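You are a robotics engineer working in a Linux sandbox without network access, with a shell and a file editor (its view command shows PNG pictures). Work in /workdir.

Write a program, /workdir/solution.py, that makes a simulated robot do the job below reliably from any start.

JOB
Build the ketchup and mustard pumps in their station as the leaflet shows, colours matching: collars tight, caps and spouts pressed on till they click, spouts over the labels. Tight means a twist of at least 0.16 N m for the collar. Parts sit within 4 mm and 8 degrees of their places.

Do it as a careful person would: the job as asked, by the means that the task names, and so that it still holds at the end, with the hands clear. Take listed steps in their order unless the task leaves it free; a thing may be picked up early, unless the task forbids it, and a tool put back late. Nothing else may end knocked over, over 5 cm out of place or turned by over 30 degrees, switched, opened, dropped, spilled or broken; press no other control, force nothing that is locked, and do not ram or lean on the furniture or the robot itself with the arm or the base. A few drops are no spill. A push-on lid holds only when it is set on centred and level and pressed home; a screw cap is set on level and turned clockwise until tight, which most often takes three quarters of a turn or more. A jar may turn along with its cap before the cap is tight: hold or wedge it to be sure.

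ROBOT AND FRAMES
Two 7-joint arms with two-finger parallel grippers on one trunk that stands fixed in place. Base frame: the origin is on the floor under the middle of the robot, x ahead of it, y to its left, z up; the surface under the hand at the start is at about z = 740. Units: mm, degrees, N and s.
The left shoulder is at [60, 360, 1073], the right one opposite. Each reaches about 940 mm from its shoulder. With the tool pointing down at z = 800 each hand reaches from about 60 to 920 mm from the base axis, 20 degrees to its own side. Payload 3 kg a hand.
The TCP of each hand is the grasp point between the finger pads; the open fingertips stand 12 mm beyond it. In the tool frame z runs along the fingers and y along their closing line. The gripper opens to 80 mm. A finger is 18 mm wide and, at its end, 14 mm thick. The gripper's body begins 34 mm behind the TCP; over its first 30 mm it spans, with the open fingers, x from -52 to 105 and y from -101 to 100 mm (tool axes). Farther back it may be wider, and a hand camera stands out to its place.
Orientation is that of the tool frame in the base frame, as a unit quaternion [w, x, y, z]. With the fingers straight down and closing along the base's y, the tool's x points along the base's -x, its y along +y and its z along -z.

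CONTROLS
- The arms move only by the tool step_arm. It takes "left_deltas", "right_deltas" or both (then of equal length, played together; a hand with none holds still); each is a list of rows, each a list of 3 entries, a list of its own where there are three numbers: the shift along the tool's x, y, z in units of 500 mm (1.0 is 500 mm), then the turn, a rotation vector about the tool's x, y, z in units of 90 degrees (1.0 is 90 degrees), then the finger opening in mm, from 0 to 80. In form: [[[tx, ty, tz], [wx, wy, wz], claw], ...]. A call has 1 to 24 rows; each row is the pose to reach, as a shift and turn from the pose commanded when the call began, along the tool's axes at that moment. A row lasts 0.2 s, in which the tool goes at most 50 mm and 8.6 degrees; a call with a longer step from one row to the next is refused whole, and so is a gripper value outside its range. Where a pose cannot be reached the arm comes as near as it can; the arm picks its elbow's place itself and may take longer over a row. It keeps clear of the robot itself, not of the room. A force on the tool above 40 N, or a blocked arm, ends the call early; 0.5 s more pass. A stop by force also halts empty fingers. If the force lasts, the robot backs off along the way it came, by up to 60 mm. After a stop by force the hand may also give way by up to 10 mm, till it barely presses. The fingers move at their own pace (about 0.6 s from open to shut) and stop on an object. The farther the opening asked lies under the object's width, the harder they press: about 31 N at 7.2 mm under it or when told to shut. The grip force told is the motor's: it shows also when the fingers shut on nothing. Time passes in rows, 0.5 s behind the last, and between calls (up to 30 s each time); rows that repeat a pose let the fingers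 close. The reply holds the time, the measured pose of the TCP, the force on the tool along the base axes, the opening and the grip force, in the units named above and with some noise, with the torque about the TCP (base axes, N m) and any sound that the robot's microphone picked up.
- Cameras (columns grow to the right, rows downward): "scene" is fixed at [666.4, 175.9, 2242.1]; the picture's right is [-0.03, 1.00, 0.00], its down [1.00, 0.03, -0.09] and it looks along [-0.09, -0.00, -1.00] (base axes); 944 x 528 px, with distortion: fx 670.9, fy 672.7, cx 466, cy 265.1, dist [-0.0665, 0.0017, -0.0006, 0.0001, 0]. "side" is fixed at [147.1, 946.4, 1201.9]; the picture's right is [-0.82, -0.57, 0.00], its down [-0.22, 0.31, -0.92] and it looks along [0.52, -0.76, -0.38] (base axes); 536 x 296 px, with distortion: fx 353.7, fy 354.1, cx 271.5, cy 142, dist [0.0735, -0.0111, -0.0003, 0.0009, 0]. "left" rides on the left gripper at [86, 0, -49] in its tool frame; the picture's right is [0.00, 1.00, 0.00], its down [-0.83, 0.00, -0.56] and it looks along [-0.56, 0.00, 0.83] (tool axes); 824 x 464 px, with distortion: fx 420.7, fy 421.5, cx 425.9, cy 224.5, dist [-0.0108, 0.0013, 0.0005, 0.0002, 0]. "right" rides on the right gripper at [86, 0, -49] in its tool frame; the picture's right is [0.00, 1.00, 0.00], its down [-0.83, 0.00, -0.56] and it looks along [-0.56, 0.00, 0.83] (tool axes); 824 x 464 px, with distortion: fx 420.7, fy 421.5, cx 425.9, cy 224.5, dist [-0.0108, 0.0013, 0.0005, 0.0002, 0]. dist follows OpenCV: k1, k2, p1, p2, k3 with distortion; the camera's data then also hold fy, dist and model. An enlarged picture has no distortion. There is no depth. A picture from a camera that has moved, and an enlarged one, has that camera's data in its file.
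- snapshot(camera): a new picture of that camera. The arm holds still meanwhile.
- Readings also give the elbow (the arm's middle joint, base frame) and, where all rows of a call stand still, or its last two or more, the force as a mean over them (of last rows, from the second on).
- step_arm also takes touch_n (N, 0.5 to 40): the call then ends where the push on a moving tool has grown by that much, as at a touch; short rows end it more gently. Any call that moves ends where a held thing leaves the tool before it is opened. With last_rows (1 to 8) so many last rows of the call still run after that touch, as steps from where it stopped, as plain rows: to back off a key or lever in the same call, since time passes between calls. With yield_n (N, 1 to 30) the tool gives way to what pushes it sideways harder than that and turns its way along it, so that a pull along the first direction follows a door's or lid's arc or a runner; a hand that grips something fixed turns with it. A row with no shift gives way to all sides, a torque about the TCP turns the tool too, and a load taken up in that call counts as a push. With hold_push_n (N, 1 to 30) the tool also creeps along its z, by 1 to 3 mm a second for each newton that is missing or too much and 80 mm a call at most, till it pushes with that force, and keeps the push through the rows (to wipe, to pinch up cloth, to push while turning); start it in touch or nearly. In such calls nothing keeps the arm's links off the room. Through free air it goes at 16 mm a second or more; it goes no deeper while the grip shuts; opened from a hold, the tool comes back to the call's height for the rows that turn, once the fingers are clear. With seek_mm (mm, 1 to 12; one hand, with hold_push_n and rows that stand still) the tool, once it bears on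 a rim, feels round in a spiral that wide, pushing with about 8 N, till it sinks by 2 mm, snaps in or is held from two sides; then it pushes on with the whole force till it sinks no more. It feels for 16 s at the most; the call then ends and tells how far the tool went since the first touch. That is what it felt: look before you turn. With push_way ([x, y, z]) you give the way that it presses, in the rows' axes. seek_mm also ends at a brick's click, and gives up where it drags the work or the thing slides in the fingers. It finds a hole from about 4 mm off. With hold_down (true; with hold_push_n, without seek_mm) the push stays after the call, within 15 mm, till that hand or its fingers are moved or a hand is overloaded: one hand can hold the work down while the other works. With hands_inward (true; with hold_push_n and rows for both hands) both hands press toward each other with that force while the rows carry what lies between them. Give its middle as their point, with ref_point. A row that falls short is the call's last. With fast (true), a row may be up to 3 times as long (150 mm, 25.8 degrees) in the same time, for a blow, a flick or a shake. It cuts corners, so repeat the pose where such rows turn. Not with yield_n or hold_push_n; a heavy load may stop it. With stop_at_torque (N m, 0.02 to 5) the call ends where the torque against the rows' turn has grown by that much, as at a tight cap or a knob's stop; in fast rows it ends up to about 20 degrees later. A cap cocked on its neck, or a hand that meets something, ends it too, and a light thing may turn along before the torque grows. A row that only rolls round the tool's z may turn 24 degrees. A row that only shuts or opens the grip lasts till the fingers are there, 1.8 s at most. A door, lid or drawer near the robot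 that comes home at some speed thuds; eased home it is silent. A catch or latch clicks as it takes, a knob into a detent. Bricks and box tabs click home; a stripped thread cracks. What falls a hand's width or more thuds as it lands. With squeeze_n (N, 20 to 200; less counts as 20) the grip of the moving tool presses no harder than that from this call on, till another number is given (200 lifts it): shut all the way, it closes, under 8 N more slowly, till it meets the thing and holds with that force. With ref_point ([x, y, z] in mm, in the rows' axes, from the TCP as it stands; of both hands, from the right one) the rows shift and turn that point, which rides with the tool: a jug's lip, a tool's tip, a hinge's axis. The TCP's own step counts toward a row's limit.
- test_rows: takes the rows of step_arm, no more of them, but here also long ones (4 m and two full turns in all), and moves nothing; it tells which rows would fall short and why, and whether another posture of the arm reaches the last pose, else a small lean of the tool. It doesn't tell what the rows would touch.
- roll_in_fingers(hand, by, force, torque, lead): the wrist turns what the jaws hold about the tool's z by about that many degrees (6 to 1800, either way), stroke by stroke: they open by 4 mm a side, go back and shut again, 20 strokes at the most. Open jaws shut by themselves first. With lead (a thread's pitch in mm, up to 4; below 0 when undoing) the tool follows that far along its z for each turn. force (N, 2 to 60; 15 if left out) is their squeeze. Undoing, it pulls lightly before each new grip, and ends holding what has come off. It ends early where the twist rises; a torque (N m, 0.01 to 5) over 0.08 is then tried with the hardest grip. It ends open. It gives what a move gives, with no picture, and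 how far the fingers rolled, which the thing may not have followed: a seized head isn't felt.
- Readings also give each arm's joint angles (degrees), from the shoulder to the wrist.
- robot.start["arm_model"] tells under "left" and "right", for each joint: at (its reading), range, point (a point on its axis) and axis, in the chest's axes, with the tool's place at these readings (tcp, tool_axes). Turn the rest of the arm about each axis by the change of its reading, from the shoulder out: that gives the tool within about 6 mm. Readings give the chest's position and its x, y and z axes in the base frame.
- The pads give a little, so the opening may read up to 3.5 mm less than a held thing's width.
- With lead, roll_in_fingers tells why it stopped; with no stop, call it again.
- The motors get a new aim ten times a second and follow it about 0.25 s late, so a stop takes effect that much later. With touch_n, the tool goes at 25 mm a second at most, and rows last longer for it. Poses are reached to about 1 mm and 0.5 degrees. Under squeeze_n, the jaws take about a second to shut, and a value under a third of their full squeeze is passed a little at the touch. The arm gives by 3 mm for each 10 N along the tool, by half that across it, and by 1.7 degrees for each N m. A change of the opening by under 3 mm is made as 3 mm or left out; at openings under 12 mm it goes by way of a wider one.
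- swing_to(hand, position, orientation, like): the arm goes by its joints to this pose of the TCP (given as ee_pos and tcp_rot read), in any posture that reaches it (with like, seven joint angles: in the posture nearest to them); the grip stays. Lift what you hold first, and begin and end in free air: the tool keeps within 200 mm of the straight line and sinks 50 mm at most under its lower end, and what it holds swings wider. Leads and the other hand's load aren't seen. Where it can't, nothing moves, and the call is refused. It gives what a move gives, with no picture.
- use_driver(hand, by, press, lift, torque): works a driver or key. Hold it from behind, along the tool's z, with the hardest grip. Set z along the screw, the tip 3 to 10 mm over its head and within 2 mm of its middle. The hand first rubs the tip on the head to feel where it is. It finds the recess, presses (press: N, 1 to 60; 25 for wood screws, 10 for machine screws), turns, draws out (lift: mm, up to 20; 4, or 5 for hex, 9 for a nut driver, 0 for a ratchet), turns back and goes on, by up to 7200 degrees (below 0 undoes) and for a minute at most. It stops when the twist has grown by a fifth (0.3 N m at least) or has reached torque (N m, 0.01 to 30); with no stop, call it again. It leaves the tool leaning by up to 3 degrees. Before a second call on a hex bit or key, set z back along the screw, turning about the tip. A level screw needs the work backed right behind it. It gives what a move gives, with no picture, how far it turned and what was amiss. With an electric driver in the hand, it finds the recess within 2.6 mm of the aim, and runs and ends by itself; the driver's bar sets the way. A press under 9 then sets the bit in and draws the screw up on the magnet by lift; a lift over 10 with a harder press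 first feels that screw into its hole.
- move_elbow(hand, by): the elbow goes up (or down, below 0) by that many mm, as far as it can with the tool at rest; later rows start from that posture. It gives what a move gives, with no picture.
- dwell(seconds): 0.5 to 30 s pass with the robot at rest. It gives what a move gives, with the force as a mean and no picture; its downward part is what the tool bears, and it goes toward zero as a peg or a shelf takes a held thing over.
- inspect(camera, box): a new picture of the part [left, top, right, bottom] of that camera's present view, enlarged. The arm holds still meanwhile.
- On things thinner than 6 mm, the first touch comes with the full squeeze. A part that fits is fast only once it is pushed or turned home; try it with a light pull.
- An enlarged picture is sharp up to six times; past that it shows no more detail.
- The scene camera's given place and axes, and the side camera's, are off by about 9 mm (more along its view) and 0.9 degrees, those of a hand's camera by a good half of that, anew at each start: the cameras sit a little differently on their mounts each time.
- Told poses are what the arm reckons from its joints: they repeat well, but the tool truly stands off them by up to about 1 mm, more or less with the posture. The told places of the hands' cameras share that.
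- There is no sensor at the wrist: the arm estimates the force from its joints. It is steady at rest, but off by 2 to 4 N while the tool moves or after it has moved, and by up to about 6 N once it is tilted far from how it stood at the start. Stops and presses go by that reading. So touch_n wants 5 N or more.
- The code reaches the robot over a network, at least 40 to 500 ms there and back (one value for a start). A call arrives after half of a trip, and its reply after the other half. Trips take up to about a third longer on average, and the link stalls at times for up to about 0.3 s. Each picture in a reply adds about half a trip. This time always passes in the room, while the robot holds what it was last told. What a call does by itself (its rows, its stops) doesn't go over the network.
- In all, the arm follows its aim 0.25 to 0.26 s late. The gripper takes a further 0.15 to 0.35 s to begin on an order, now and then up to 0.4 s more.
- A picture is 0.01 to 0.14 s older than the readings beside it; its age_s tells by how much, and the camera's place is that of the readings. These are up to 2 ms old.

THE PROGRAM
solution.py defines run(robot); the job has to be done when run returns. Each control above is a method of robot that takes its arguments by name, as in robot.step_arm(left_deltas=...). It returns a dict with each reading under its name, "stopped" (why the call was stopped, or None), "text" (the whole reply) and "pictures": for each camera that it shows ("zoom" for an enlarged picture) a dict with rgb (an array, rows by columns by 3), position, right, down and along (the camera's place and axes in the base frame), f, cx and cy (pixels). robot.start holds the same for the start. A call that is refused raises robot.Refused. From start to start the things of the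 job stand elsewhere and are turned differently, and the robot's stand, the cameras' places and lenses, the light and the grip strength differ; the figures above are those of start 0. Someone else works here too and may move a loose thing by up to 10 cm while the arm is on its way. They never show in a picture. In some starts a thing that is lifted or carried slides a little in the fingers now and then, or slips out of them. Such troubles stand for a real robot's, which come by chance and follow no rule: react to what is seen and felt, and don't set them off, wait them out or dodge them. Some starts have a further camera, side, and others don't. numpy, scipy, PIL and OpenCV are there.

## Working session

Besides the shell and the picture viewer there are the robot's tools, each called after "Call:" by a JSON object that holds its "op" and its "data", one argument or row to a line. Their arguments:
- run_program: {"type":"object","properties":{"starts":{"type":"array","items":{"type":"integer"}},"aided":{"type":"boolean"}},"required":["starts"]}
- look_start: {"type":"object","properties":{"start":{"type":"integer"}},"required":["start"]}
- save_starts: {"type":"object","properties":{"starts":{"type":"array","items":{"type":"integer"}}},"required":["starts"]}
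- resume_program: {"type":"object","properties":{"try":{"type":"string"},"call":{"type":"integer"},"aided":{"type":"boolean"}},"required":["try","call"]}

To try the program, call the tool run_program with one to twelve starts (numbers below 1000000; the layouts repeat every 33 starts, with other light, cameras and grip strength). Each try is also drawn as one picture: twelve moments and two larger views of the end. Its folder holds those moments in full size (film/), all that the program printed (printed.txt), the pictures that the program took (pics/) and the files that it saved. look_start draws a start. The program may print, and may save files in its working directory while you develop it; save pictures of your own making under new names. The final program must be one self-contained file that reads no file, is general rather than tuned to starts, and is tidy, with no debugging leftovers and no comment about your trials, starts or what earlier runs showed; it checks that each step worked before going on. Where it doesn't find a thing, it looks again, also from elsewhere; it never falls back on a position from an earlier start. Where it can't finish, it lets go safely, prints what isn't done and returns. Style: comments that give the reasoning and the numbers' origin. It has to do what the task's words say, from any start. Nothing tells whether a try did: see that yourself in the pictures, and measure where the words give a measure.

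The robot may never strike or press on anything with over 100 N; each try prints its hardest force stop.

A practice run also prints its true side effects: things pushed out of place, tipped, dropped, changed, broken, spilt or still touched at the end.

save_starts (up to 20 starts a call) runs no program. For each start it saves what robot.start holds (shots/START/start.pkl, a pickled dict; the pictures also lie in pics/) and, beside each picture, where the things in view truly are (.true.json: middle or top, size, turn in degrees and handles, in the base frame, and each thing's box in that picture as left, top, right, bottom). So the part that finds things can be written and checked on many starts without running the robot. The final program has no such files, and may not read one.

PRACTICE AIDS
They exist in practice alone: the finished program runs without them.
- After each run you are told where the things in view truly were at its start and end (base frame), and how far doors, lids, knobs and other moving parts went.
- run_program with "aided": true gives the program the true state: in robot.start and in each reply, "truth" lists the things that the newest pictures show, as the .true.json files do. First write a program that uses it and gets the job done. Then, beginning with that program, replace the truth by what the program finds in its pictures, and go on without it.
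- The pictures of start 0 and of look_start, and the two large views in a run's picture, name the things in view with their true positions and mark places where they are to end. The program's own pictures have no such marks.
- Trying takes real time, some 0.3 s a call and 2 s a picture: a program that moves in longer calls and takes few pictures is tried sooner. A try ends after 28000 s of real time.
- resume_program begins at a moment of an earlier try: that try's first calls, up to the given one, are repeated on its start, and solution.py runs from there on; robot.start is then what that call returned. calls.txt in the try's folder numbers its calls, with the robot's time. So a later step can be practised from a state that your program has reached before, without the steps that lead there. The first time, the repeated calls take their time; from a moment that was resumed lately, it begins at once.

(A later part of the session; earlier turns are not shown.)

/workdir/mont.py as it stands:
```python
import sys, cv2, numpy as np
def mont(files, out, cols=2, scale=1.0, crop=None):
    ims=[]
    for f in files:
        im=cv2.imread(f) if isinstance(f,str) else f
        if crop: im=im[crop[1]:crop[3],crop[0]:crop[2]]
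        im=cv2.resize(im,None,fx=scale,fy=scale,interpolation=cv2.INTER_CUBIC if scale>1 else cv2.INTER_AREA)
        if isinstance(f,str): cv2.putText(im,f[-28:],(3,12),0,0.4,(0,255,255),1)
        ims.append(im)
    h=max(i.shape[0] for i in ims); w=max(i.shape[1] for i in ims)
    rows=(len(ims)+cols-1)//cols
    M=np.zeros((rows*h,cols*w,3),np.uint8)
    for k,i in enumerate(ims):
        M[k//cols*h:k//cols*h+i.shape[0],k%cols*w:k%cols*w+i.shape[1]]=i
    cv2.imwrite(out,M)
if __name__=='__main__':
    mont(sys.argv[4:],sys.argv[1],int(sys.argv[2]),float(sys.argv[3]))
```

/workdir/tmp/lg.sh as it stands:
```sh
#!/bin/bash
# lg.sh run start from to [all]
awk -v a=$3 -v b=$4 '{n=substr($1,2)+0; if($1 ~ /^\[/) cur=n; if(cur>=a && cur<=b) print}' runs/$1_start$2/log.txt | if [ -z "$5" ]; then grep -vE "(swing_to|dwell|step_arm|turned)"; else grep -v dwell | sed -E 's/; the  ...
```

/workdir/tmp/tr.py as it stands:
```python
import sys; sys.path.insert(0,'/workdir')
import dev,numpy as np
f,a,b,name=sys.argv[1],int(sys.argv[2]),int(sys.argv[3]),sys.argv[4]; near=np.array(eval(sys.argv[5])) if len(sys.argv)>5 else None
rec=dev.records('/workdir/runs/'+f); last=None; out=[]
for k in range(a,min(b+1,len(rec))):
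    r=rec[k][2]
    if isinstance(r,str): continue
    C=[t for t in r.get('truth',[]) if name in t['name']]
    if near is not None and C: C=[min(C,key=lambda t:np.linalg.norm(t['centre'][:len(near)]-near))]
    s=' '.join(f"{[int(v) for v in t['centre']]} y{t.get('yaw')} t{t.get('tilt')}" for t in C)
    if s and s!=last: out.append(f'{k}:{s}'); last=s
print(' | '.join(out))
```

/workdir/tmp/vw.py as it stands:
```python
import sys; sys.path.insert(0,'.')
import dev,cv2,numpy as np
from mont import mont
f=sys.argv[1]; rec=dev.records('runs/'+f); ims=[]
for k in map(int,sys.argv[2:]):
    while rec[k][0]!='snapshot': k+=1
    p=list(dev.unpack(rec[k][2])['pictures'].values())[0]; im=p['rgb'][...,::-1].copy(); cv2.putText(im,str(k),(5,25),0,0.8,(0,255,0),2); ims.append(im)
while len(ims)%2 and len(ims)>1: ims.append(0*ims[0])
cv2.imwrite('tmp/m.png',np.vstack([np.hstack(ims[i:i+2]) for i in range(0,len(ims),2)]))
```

```bash
cd /workdir && W=170 tmp/lg.sh 039 156 191 202 all; python tmp/tr.py 039_start156 190 260 "yellow" [560,200] | cut -c1-900; cat src/i_arm.py
```

```text
[191 458s] found red cap [ 671.  -116.6  748.3] [  0.9   0.8 100. ] 0.91 ERR [ 0.1 -0.5  0.3] tilt 1/0
[191 458s] PICK yellow body right cost 1.2 lean 15 rel 15 [-0.3 16.  19.4] 31 0.8
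[192 473s] right swing_to [ 772.3 -192.8 1040. ] F [ 0.1  1.2 -0.1] M [ 8. 20.  8.] gap 22.6 
[193 474s] right [ 772.2 -191.4  913.3] F [1.2 1.3 0. ] M [13. 19. -1.] gap 39.6 
[195 476s] confirm yellow body [ 768.5 -196.2  839.8] 0.84 moved [ 1.6 -0.5 -0.1] ERR [-1.1 -0.   1.1] tilt 1/0 yaw -90/-90.0
[196 480s] right [ 785.1 -196.   858.8] F [0.7 0.5 1.1] M [ 2.  7. 17.] gap 39.6 
[197 481s] right [ 784.7 -195.5  858.9] F [0.5 0.3 1.9] M [-1. 28. 20.] gap 29.9 
[198 483s] right [ 785.1 -196.1 1039.7] F [ 1.1  0.1 -2.4] M [28.  7. 17.] gap 29.9 
[199 485s] right swing_to [ 669.2   52.9 1041.6] F [1.2 1.3 0.4] M [14. 12. 18.] gap 0.0 stopped (right hand): the held thing left the tool
[199 485s] PRINT yellow pump's body: the yellow body slipped out of the right hand
[200 487s] right [ 670.4   51.1 1041.2] F [1.2 1.5 0.5] M [-2. 19. 13.] gap 8.0 
[201 488s] right [ 650.1   56.1 1118.4] F [ 1.2  0.7 -0.2] M [15. 14.  1.] gap 8.0 
[201 488s] PICK steel ball right cost 7.8 lean 23 rel 23 [-0.  -0.5  8.9] 14 -3.5
[202 502s] right swing_to [ 803.4 -132.2 1040.3] F [0.6 2.1 0.5] M [ 1. 26. -1.] gap 8.0 

# ----------------------------------------------------------------------------------------------
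# An arm: its readings, its moves, and the room that it needs.
# ----------------------------------------------------------------------------------------------

# Swings begin and end with the TCP this high. They may sink by 50 mm, a held part hangs up to 95 mm
# lower, and a finished pump stands 180 mm above the table.
CRUISE = TABLE + 300
# A hand comes in along its fingers from this far: on a thing at rest, and on one in the other hand.
NEAR, FAR = 55, 130
# The fingers open this much wider than a part to take it, and to let it go; they are all but shut to push it.
TAKING, LETTING, PUSHING = 9, 7, 3
# The force reading is up to 4 N off in motion; the station slides at about 14 N from the side.
TOUCH = 8
# The links lie within this distance of their middle line, the wrist with 10 mm to spare. They are given more
# room than that, as the robot doesn't keep the elbow quite where it is planned.
LINK, LINK_ROOM = 60, 8
HAND_SKIN = HAND.skin(7)


class Setback(Exception):
    """Something went wrong that a new look and a new try may mend."""


class Refusal(Setback):
    """The robot didn't make a move, or not all of it."""


@lru_cache(None)
def finger_skin(opening):
    return fingers(opening).skin(3.5)


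def clearance(solid, T, opening, thinnings=(14, 1)):
    """The room between the solid and a hand at T, up to 6 mm. The hand's body is known 2 mm less well than its fingers."""
    for thinning in thinnings:
        room = min(solid.distances(apply(T, finger_skin(opening)[::thinning]), 6).min(),
                   solid.distances(apply(T, HAND_SKIN[::thinning]), 8).min() - 2)
        if room < -2:
            break
    return room


def finger_room(solid, T, opening):
    return solid.distances(apply(T, finger_skin(opening))).min()


def rows_through(*way):
    """Poses on straight lines from the first of these through the others, well within a row's limits."""
    return [T for A, B in pairwise(way) for T in between(A, B, 40, 7.5)]


class Arm:
    def __init__(self, cell, side):
        self.cell, self.side, self.chain = cell, side, Chain(cell.robot.start, side)
        self.outward = 1 if side == "left" else -1
        self.rest = leaning([340, 400 * self.outward, CRUISE + 80], 0, 0)
        self.camera, self.offsets, self.opening = CAMERA, np.zeros(7), 80

    def reading(self, name):
        return np.array(self.cell.reading[f"{self.side}_{name}"])

    @property
    def told(self):
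        return pose(Rotation.from_quat(np.roll(self.reading("tcp_rot"), -1)).as_matrix(), self.reading("ee_pos"))

    @property
    def tool(self):
        return self.chain.drift(self.posture, self.offsets) @ self.told

    @property
    def posture(self):
        return np.radians(self.reading("joint angles"))

    @property
    def gap(self):
        return float(self.reading("finger_gap"))

    @property
    def load(self):
        return next((part for part in self.cell.parts if part.holder is self), None)

    @property
    def other(self):
        return next(arm for arm in self.cell.arms if arm is not self)

    def hand(self):
        return (HAND + fingers(self.gap)).at(self.tool)

    def links(self, q, T):
        """The arm from the elbow to the hand as a pipe."""
        return Solid(*pipe(self.chain.spine(q)[[0, 1, 2, 4, 6, 7, 8]], LINK + 5), *pipe(apply(T, [-290 * Z, -150 * Z]), LINK - 5))

    def solid(self):
        return self.hand() + self.links(self.posture, self.tool)

    @cached_property
    def parked(self):
        """The room that the arm takes up even when it is out of the way."""
        return HAND.at(self.rest) + self.links(min(self.chain.postures(self.rest), key=self.chain.strain), self.rest)

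    def has_room(self, q, solid, margin):
        """Whether hand, load, wrist and elbow keep that far from the solid in this posture."""
        skin = [HAND_SKIN[::5], finger_skin(self.opening)[::5]] + ([apply(self.load.place, self.load.kind.skin)] if self.load else [])
        return (solid.distances(apply(self.chain.forward(q)[0], np.vstack(skin)), margin).min() >= margin
                and solid.distances(self.chain.spine(q), margin + LINK).min() >= margin + LINK)

    def link_room(self, postures, solid):
        """The room between the links and the solid, or the parked other arm, in each posture, up to 30 mm."""
        points = self.chain.spine(postures).reshape(-1, 3)
        rooms = np.minimum(solid.far_distances(points, LINK + 30), self.other.parked.far_distances(points, LINK + 30))
        return rooms.reshape(len(postures), -1).min(1) - LINK

    def posture_costs(self, postures, solid, least):
        room = self.link_room(postures, solid)
        return np.where(room > least, self.chain.strain(postures) / 2 + 2 * (1 - room / 30) ** 2, np.inf)

    def postures(self, T, solid, least=LINK_ROOM):
        """Up to three different postures for T, the best first."""
        options, chosen = self.chain.postures(T), []
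        costs = self.posture_costs(options, solid, least) if len(options) else []
        for k in np.argsort(costs)[:40]:
            if len(chosen) < 3 and costs[k] < np.inf and all(np.abs(options[k] - q).max() > 0.3 for q in chosen):
                chosen.append(options[k])
        return chosen

    def reach(self, ways, solid, least=LINK_ROOM):
        """For ways of poses that start alike: the cost of following them all from one posture, and the posture
        in which the first way then ends. An easy posture costs nothing."""
        best = np.inf, None
        for q in self.postures(ways[0][0], solid, least) if self.chain.overreach(np.concatenate(ways)).max() < 0 else []:
            if best[0] > 0.5 and all(paths := [self.chain.follow(q, way) for way in ways]):
                cost = max(0, self.posture_costs(np.vstack([q, *paths]), solid, least).max() - 0.4)
                best = (cost, paths[0][-1]) if cost < best[0] else best
        dead_ends = sum(arm is self and np.less(apart(T, ways[0][-1]), (60, 30)).all() for arm, T in self.cell.dead_ends)
        return best[0] + 4 * dead_ends, best[1]

    def call(self, control, **arguments):
        """Calls a control and keeps its readings; a lost load or a bump is a setback."""
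        try:
            reply = self.cell.reading = getattr(self.cell.robot, control)(**arguments)
        except self.cell.robot.Refused as refusal:
            raise Refusal(f"the robot refused a move: {refusal}") from refusal
        stopped = reply["stopped"] or ""
        self.cell.sounds += " ".join(re.findall(r"heard:.*", reply["text"]))
        log(self.side, control, self.tool[:3, 3], "F", self.reading("force"), "M", self.reading("ft_torque") * 100, "gap", self.gap, stopped, *re.findall(r"(?m)^(?!left_|right_|chest|time|stopped|left joints|right joints).+", reply["text"]))
        for arm in self.cell.arms:
            # A held thing reads up to 3.5 mm under its width.
            part = arm.load
            if part and (arm.gap < part.grip.width - 5 or arm is self and "left the tool" in stopped):
                part.lose()
                raise Setback(f"the {part} slipped out of the {arm.side} hand")
        if ("limit" in stopped or "block" in stopped) and "touch_n" not in arguments:
            raise Setback(f"the {self.side} arm met something")
        return stopped

    def play(self, poses, start=None, **options):
        """Goes through the poses, a row each. Rows count from the commanded pose, which is taken to be the tool's
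        unless it is given. Gives the reason if the arm was stopped on the way."""
        stopped = ""
        for k in range(0, len(poses), 24):
            steps = [inverse(poses[k - 1] if k else self.tool if start is None else start) @ T for T in poses[k:k + 24]]
            rows = [[(D[:3, 3] / 500).tolist(), (rotation_vector(D) / (np.pi / 2)).tolist(), float(self.opening)] for D in steps]
            stopped = stopped or self.call("step_arm", **{f"{self.side}_deltas": rows}, **options)
        return stopped

    def move(self, *way):
        """Rows count from the commanded pose, which a press leaves deeper than the tool: a second call makes up for that."""
        self.play(rows_through(self.tool, *way))
        if apart(self.tool, way[-1])[0] > 6:
            self.play(rows_through(self.tool, way[-1]))
        if apart(self.tool, way[-1])[0] > 15:
            raise Refusal(f"the {self.side} arm fell short")

    def feel_way(self, T):
        """Goes towards T till it touches something. After a soft touch it tries once more, as the force reading wavers."""
        for _ in range(2):
            start = self.tool
            stopped = self.play(rows_through(self.tool, T), touch_n=TOUCH)
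            if "as was asked" not in stopped or min(apart(self.tool, T)[0], apart(self.tool, start)[0]) < 1.5 or np.linalg.norm(self.reading("force")) > TOUCH:
                break

    def set_fingers(self, opening):
        self.opening = opening
        self.play([self.tool])

    def press(self, newtons, **options):
        """Pushes straight down with this force for two seconds."""
        self.play([self.tool] * 10, hold_push_n=newtons, push_way=(-self.tool[2, :3]).tolist(), **options)

    def let_go(self, distance=NEAR):
        """Opens the fingers if they are shut, and draws them back."""
        if self.opening == 0:
            self.set_fingers(min(80, self.gap + LETTING + 1.5))
        self.move(back(self.tool, distance))

    def way_out(self, *way):
        """The way, continued straight up past the pumps and on to the height for swings. There it is drawn in if the
        arm would stretch: the wrist lies 210 mm behind the TCP, and is at ease within 700 mm of the shoulder."""
        inward = (self.chain.points[0] - back(way[-1], 210)[:3, 3]) * [1, 1, 0]
        pull = max(0, np.linalg.norm(inward) - 700) * unit(inward)
        return [*way, raised(way[-1], CRUISE - 70), shift(pull) @ raised(way[-1], CRUISE)]

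    def rise(self):
        if self.tool[2, 3] < CRUISE - 30:
            self.move(*self.way_out(self.tool)[1:])

    def descend(self, T):
        self.move(raised(T, CRUISE - 70), T)

    def park(self):
        if apart(self.tool, self.rest)[0] > 30:
            self.swing(self.rest, beside_other=True)

    def routes(self, ends):
        """Ways through joint space to one of these postures: first straight, then by a stop at which each joint has
        done its own share of the way, and which strays ever farther."""
        chance = np.random.default_rng(int(self.cell.reading["time"]))
        yield from ([end] for end in ends)
        for stray, end in zip(np.linspace(0, 0.8, 400), cycle(ends)):
            stop = self.posture + chance.random(7) * (end - self.posture) + chance.normal(0, stray, 7)
            if self.chain.room(stop) > 10 and stop[3] > np.radians(45):
                yield [stop, end]

    def is_free(self, route, solid):
        """Whether the route is clear of the solid, and keeps to the bounds within which the robot swings."""
        legs = [np.linspace(a, b, 13) for a, b in zip([self.posture, *route], route)]
        for leg in legs:
            path = self.chain.forward(leg)[0][:, :3, 3]
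            aside = np.linalg.norm(path[:, None] - np.linspace(path[0], path[-1], 25), axis=2).min(1)
            if aside.max() > 195 or path[:, 2].min() < path[[0, -1], 2].min() - 48:
                return False
        return all(self.has_room(q, solid, 15) for q in np.vstack([leg[1:] for leg in legs])[:-1])

    def swing(self, T, like=None, beside_other=False):
        """Through free air to T, in the planned posture if there is one. The other arm makes room unless it is meant to be near."""
        if like is not None:
            self.cell.last_gate = self, T
        # With a joint at its end the arm may not get all the way up; the route is checked from wherever it is.
        with suppress(Refusal):
            self.rise()
        line = np.linspace(self.tool[:3, 3], T[:3, 3], 8)
        if not beside_other and self.other.solid().distances(np.vstack([line, line + 200 * Z]), 260).min() < 260:
            self.other.park()
        solid = self.cell.solid(self.load) + self.other.solid()
        routes = self.routes(([] if like is None else [like]) + self.postures(T, solid))
        # The robot refuses a way on which it would meet itself.
        for route in islice((route for route in routes if self.is_free(route, solid)), 15):
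            with suppress(Refusal):
                for aim, q in zip([*self.chain.forward(np.array(route))[0][:-1], T], route):
                    self.call("swing_to", hand=self.side, position=aim[:3, 3].tolist(), like=np.degrees(q).tolist(),
                              orientation=np.roll(Rotation.from_matrix(aim[:3, :3]).as_quat(), 1).tolist())
                return
        self.cell.dead_ends.append((self, T))
        raise Setback(f"the {self.side} arm finds no way")

    def look(self):
        """A picture of this hand's camera, once the arm is at rest: it follows its aim late."""
        self.call("dwell", seconds=0.5)
        picture = self.cell.robot.snapshot(camera=self.side)["pictures"][self.side]
        return View(picture, self, fingers(self.gap).at(self.tool) + self.other.solid())
```

```bash
cd /workdir && cat runs/039_start126/printed.txt; grep -n -E "spring|plunger|excess" runs/039_start126/log.txt | grep -v found | cut -d: -f2- | cut -c1-190 | sed -n 3,75p
```

```text
red pump's spring: the steel spring didn't go in
red pump's spring: the steel spring didn't go in
red pump's spring: the steel spring has to be taken anew
red pump's spring: the steel spring isn't where it was
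red pump's plunger: the red plunger didn't go in
red pump's plunger: the red plunger didn't go in
red pump's plunger: the red plunger has to be taken anew
red pump's plunger: the red plunger didn't go in
red pump's plunger: the red plunger didn't go in
red pump's plunger: the red plunger has to be taken anew
yellow pump's cap: the yellow cap slipped out of the right hand
red pump's spout: the red spout lies otherwise than it seemed from afar
Both pumps are built.
[293 598s] excess -0.3
[312 630s] excess 0.8
[316 634s] PICK steel spring left cost 0.5 lean 15 rel 15 [ 0.5  0.9 14. ] 21.5 0.8
[322 648s] confirm steel spring [839.3 169.6 775. ] 0.77 moved [-0.   0.8 -0. ] ERR [-1.2  0.3  0.3] tilt 0/0
[329 662s] carried steel spring ERR [ -9.4   1.3 -31.6] tilt 0/4
[333 667s] excess 34.5
[334 674s] excess after seek 22.6
[334 674s] PRINT red pump's spring: the steel spring didn't go in
[345 692s] carried steel spring ERR [ 0.   0.2 -8. ] tilt 0/19
[348 696s] excess 25.1
[349 704s] excess after seek 24.0
[349 704s] PRINT red pump's spring: the steel spring didn't go in
[350 706s] SETDOWN steel spring [ 528.  -144.   798.3] 4.2
[376 752s] PRINT red pump's spring: the steel spring has to be taken anew
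[376 752s] PICK steel spring left cost 0.7 lean 15 rel 15 [ 0.   0.  20.3] 21.5 0.8
[381 771s] confirm steel spring [764.3 -70.6 783.4] 0.28 moved [-0. -1. -0.] ERR [ 0.7 -1.2 -0.2] tilt 0/0
[381 771s] PRINT red pump's spring: the steel spring isn't where it was
[401 806s] PICK steel spring left cost 2.9 lean 14 rel 105 [ -0.   -5.8 -27.6] 21.5 0.8
[406 822s] confirm steel spring [ 514.7 -164.5  759.5] 0.35 moved [0.  0.9 0. ] ERR [-2.   1.5  0. ] tilt 91/90
[413 837s] carried steel spring ERR [-2.2  0.3 -0.1] tilt 0/179
[415 841s] excess -0.9
[419 845s] PLACED steel spring   ERR [ 0.2 -0.7  0.5] tilt 0/180
[419 845s] PICK steel spring right cost 0.5 lean 0 rel 180 [  0.   -0.  -17.7] 21.5 0.8
[423 854s] confirm steel spring [763.4 -70.6 783. ] 0.56 moved [-0.  -0.3  0. ] ERR [-0.6 -0.  -0. ] tilt 180/0
[432 873s] carried steel spring ERR [-0.3 -0.4 -0.1] tilt 0/0
[434 877s] excess 0.0
[438 881s] PLACED steel spring   ERR [ 1.3 -0.9  0.4] tilt 0/0
[438 881s] PICK red plunger left cost 0.1 lean 0 rel 0 [ 0.  0. 48.] 10 0.8
[444 892s] confirm red plunger [533.9 194.  741.8] 0.82 moved [0.2 0.6 0. ] ERR [-0.8 -0.8 -2.3] tilt 0/0
[451 904s] carried red plunger ERR [ -1.1   0.8 -18.9] tilt 0/1
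[454 909s] excess 18.7
[455 927s] excess after seek 17.4
[455 927s] PRINT red pump's plunger: the red plunger didn't go in
[460 934s] carried red plunger ERR [ -2.3   0.3 -16.8] tilt 0/2
[463 939s] excess 17.2
[464 956s] excess after seek 15.5
[464 956s] PRINT red pump's plunger: the red plunger didn't go in
[465 958s] SETDOWN red plunger [ 588.  -174.   796.2] 3.7
[491 1005s] PRINT red pump's plunger: the red plunger has to be taken anew
[491 1005s] PICK red plunger left cost 0.6 lean 0 rel 0 [ 0.  0. 48.] 10 0.8
[496 1023s] confirm red plunger [ 587.3 -174.1  750.4] 0.7 moved [-0.2 -0.1  0.1] ERR [-0.1  0.2 -2.9] tilt 0/0
[503 1035s] carried red plunger ERR [ -1.8   0.4 -26.2] tilt 0/1
[506 1040s] excess 26.0
[507 1058s] excess after seek 24.2
[507 1058s] PRINT red pump's plunger: the red plunger didn't go in
[512 1066s] carried red plunger ERR [ -0.9   0.5 -24.9] tilt 0/1
[515 1071s] excess 24.3
[516 1088s] excess after seek 22.9
[516 1088s] PRINT red pump's plunger: the red plunger didn't go in
[517 1090s] SETDOWN red plunger [ 528.  -144.   795.6] 3.9
[543 1137s] PRINT red pump's plunger: the red plunger has to be taken anew
[543 1137s] PICK red plunger left cost 0.6 lean 0 rel 0 [ 0.  0. 48.] 10 0.8
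[548 1153s] confirm red plunger [ 529.2 -146.   750.8] 0.7 moved [-0.1 -0.3  0.1] ERR [-1.2 -0.7 -3.3] tilt 0/0
[555 1165s] carried red plunger ERR [-0.7 -0.6 -2.5] tilt 0/0
[558 1171s] excess 3.1
[559 1188s] excess after seek 2.3
[563 1192s] PLACED red plunger   ERR [ 1.  -1.1 -0.3] tilt 0/0
[563 1192s] PICK yellow plunger right cost 0.4 lean 0 rel 0 [ 0.  0. 48.] 10 0.8
[569 1205s] confirm yellow plunger [ 655.7 -105.8  748.6] 0.7 moved [-0.  -0.3  0.2] ERR [-0.1 -0.7 -1.1] tilt 0/0
[576 1219s] carried yellow plunger ERR [ 0.7 -0.  -1.3] tilt 0/0
[579 1225s] excess 1.2
[583 1229s] PLACED yellow plunger   ERR [-0.3  0.4 -0.4] tilt 0/0
[598 1262s] excess 0.6
[690 1476s] excess -0.3
[771 1676s] excess 1.2
[815 1761s] excess 0.7
[836 1802s] excess -0.1
[858 1842s] excess 0.1
[902 1941s] excess 3.2
[903 1948s] excess after seek 3.3
[959 2071s] excess 12.9
[960 2076s] excess after seek 1.4
```

```bash
cd /workdir && W=260 tmp/lg.sh 039 126 444 456 all; python tmp/tr.py 039_start126 444 470 "red plunger" | cut -c1-900; grep -h -B1 "excess after seek" runs/03[3-9]*/log.txt | grep -v "^--" | sed -E 's/.*gap [0-9.]+//' | cut -c1-150 | paste - - | sed -E 's/\[[0-9]+ [0-9]+s\]//' | sort | head -70; python tmp/vw.py 039_start126 451 503 555 329
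```

```text
[444 892s] confirm red plunger [533.9 194.  741.8] 0.82 moved [0.2 0.6 0. ] ERR [-0.8 -0.8 -2.3] tilt 0/0
[445 896s] left [534.  193.9 790.4] F [0.1 0.4 0.7] M [-13.  12.  15.] gap 18.6 
[446 897s] left [533.9 194.1 790. ] F [0.6 0.3 0.2] M [-15.  15.  15.] gap 9.2 
[447 900s] left [ 533.9  193.9 1040.4] F [-0.5 -0.1 -0.2] M [-3.  5. -6.] gap 9.2 
[448 902s] left swing_to [ 672.4  226.7 1040.6] F [-0.1 -0.4  0.3] M [-6.  4.  0.] gap 9.2 
[449 903s] left [672.3 226.6 965.3] F [0.4 0.  0.5] M [-16.   7.  -5.] gap 9.2 
[451 904s] pump red [655.6 226.5 839.6] 0.79 moved [0.5 0.5 0. ] 0.1 ERR [ 0.6 -0.5  0.1] tilt 0/0 yaw -89/-89.0
[451 904s] carried red plunger ERR [ -1.1   0.8 -18.9] tilt 0/1
[452 906s] left [672.7 226.6 915.2] F [0.  0.3 0.7] M [-10.  -3.   1.] gap 9.2 
[453 908s] left [673.6 226.5 898.5] F [0.6 0.1 0.4] M [-6. 16.  6.] gap 9.2 STOP 2 (left hand): touch
[454 909s] left [673.2 226.4 898.5] F [ 0.9 -0.1  1. ] M [-3. 16.  7.] gap 9.2 STOP 1 (left hand): touch
[454 909s] excess 18.7
[455 927s] left [675.6 225.5 897.2] F [3.6 3.7 7.6] M [ -7. -19.  10.] gap 9.2  the left tool went since the first touch: [2.0, -1.0, -1.2]
[455 927s] excess after seek 17.4
[455 927s] PRINT red pump's plunger: the red plunger didn't go in
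[456 928s] left [ 674.3  224.3 1036. ] F [ 0.1  0.2 -0.4] M [-14.   2.  -2.] gap 9.2 

  the left tool went since the first touch: [-1.4, 1.2, -0.9]	 excess after seek 2.3
  the left tool went since the first touch: [-4.0, 4.1, -1.4]	 excess after seek 22.9
  the left tool went since the first touch: [0.2, 0.0, -1.6]	 excess after seek 24.2
  the left tool went since the first touch: [0.9, 0.1, -1.7]	 excess after seek 13.0
  the left tool went since the first touch: [1.6, 3.5, -1.4]	 excess after seek 15.5
  the left tool went since the first touch: [2.0, -1.0, -1.2]	 excess after seek 17.4
  the left tool went since the first touch: [5.6, -0.8, -0.3]	 excess after seek 12.5
 stopped in row 10 (left hand): it sank and bears again, or is held from two sides; the commanded pose is now the measured one the left tool went sinc	 excess after seek -20.3
 stopped in row 10 (left hand): it sank and bears again, or is held from two sides; the commanded pose is now the measured one the left tool went sinc	 excess after seek 0.8
 stopped in row 10 (left hand): it sank and bears again, or is held from two sides; the commanded pose is now the measured one the left tool went sinc	 excess after seek 1.0
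 stopped in row 10 (left hand): it sank and bears again, or is held from two sides; the commanded pose is now the measured one the left tool went sinc	 excess after seek 1.4
 stopped in row 10 (left hand): it sank and bears again, or is held from two sides; the commanded pose is now the measured one the left tool went sinc	 excess after seek 1.7
 stopped in row 10 (left hand): it sank and bears again, or is held from two sides; the commanded pose is now the measured one the left tool went sinc	 excess after seek 1.8
 stopped in row 10 (left hand): it sank and bears again, or is held from two sides; the commanded pose is now the measured one the left tool went sinc	 excess after seek 2.1
 stopped in row 10 (left hand): it sank and bears again, or is held from two sides; the commanded pose is now the measured one the left tool went sinc	 excess after seek 2.2
 stopped in row 10 (left hand): it sank and bears again, or is held from two sides; the commanded pose is now the measured one the left tool went sinc	 excess after seek 2.3
 stopped in row 10 (left hand): it sank and bears again, or is held from two sides; the commanded pose is now the measured one the left tool went sinc	 excess after seek 2.3
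 stopped in row 10 (left hand): it sank and bears again, or is held from two sides; the commanded pose is now the measured one the left tool went sinc	 excess after seek 2.4
 stopped in row 10 (left hand): it sank and bears again, or is held from two sides; the commanded pose is now the measured one the left tool went sinc	 excess after seek 2.7
 stopped in row 10 (left hand): it sank and bears again, or is held from two sides; the commanded pose is now the measured one the left tool went sinc	 excess after seek 2.8
 stopped in row 10 (left hand): it sank and bears again, or is held from two sides; the commanded pose is now the measured one the left tool went sinc	 excess after seek 22.6
 stopped in row 10 (left hand): it sank and bears again, or is held from two sides; the commanded pose is now the measured one the left tool went sinc	 excess after seek 24.0
 stopped in row 10 (left hand): it sank and bears again, or is held from two sides; the commanded pose is now the measured one the left tool went sinc	 excess after seek 3.0
 stopped in row 10 (left hand): it sank and bears again, or is held from two sides; the commanded pose is now the measured one the left tool went sinc	 excess after seek 3.0
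 stopped in row 10 (left hand): it sank and bears again, or is held from two sides; the commanded pose is now the measured one the left tool went sinc	 excess after seek 3.0
 stopped in row 10 (left hand): it sank and bears again, or is held from two sides; the commanded pose is now the measured one the left tool went sinc	 excess after seek 3.0
 stopped in row 10 (left hand): it sank and bears again, or is held from two sides; the commanded pose is now the measured one the left tool went sinc	 excess after seek 3.1
 stopped in row 10 (left hand): it sank and bears again, or is held from two sides; the commanded pose is now the measured one the left tool went sinc	 excess after seek 3.2
 stopped in row 10 (left hand): it sank and bears again, or is held from two sides; the commanded pose is now the measured one the left tool went sinc	 excess after seek 3.6
 stopped in row 10 (left hand): it sank and bears again, or is held from two sides; the commanded pose is now the measured one the left tool went sinc	 excess after seek 3.6
 stopped in row 10 (left hand): it sank and bears again, or is held from two sides; the commanded pose is now the measured one the left tool went sinc	 excess after seek 3.7
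 stopped in row 10 (left hand): it sank and bears again, or is held from two sides; the commanded pose is now the measured one the left tool went sinc	 excess after seek 3.7
 stopped in row 10 (left hand): it sank and bears again, or is held from two sides; the commanded pose is now the measured one the left tool went sinc	 excess after seek 3.8
 stopped in row 10 (left hand): it sank and bears again, or is held from two sides; the commanded pose is now the measured one the left tool went sinc	 excess after seek 4.0
 stopped in row 10 (left hand): it sank and bears again, or is held from two sides; the commanded pose is now the measured one the left tool went sinc	 excess after seek 4.2
 stopped in row 10 (left hand): it sank and bears again, or is held from two sides; the commanded pose is now the measured one the left tool went sinc	 excess after seek 4.6
 stopped in row 10 (right hand): it sank and bears again, or is held from two sides; the commanded pose is now the measured one the right tool went si	 excess after seek -2.3
 stopped in row 10 (right hand): it sank and bears again, or is held from two sides; the commanded pose is now the measured one the right tool went si	 excess after seek 1.1
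 stopped in row 10 (right hand): it sank and bears again, or is held from two sides; the commanded pose is now the measured one the right tool went si	 excess after seek 1.1
 stopped in row 10 (right hand): it sank and bears again, or is held from two sides; the commanded pose is now the measured one the right tool went si	 excess after seek 1.4
 stopped in row 10 (right hand): it sank and bears again, or is held from two sides; the commanded pose is now the measured one the right tool went si	 excess after seek 1.7
 stopped in row 10 (right hand): it sank and bears again, or is held from two sides; the commanded pose is now the measured one the right tool went si	 excess after seek 1.7
 stopped in row 10 (right hand): it sank and bears again, or is held from two sides; the commanded pose is now the measured one the right tool went si	 excess after seek 2.4
 stopped in row 10 (right hand): it sank and bears again, or is held from two sides; the commanded pose is now the measured one the right tool went si	 excess after seek 2.7
 stopped in row 10 (right hand): it sank and bears again, or is held from two sides; the commanded pose is now the measured one the right tool went si	 excess after seek 2.7
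 stopped in row 10 (right hand): it sank and bears again, or is held from two sides; the commanded pose is now the measured one the right tool went si	 excess after seek 2.7
 stopped in row 10 (right hand): it sank and bears again, or is held from two sides; the commanded pose is now the measured one the right tool went si	 excess after seek 2.8
 stopped in row 10 (right hand): it sank and bears again, or is held from two sides; the commanded pose is now the measured one the right tool went si	 excess after seek 2.9
 stopped in row 10 (right hand): it sank and bears again, or is held from two sides; the commanded pose is now the measured one the right tool went si	 excess after seek 3.3
 stopped in row 10 (right hand): it sank and bears again, or is held from two sides; the commanded pose is now the measured one the right tool went si	 excess after seek 3.7
```

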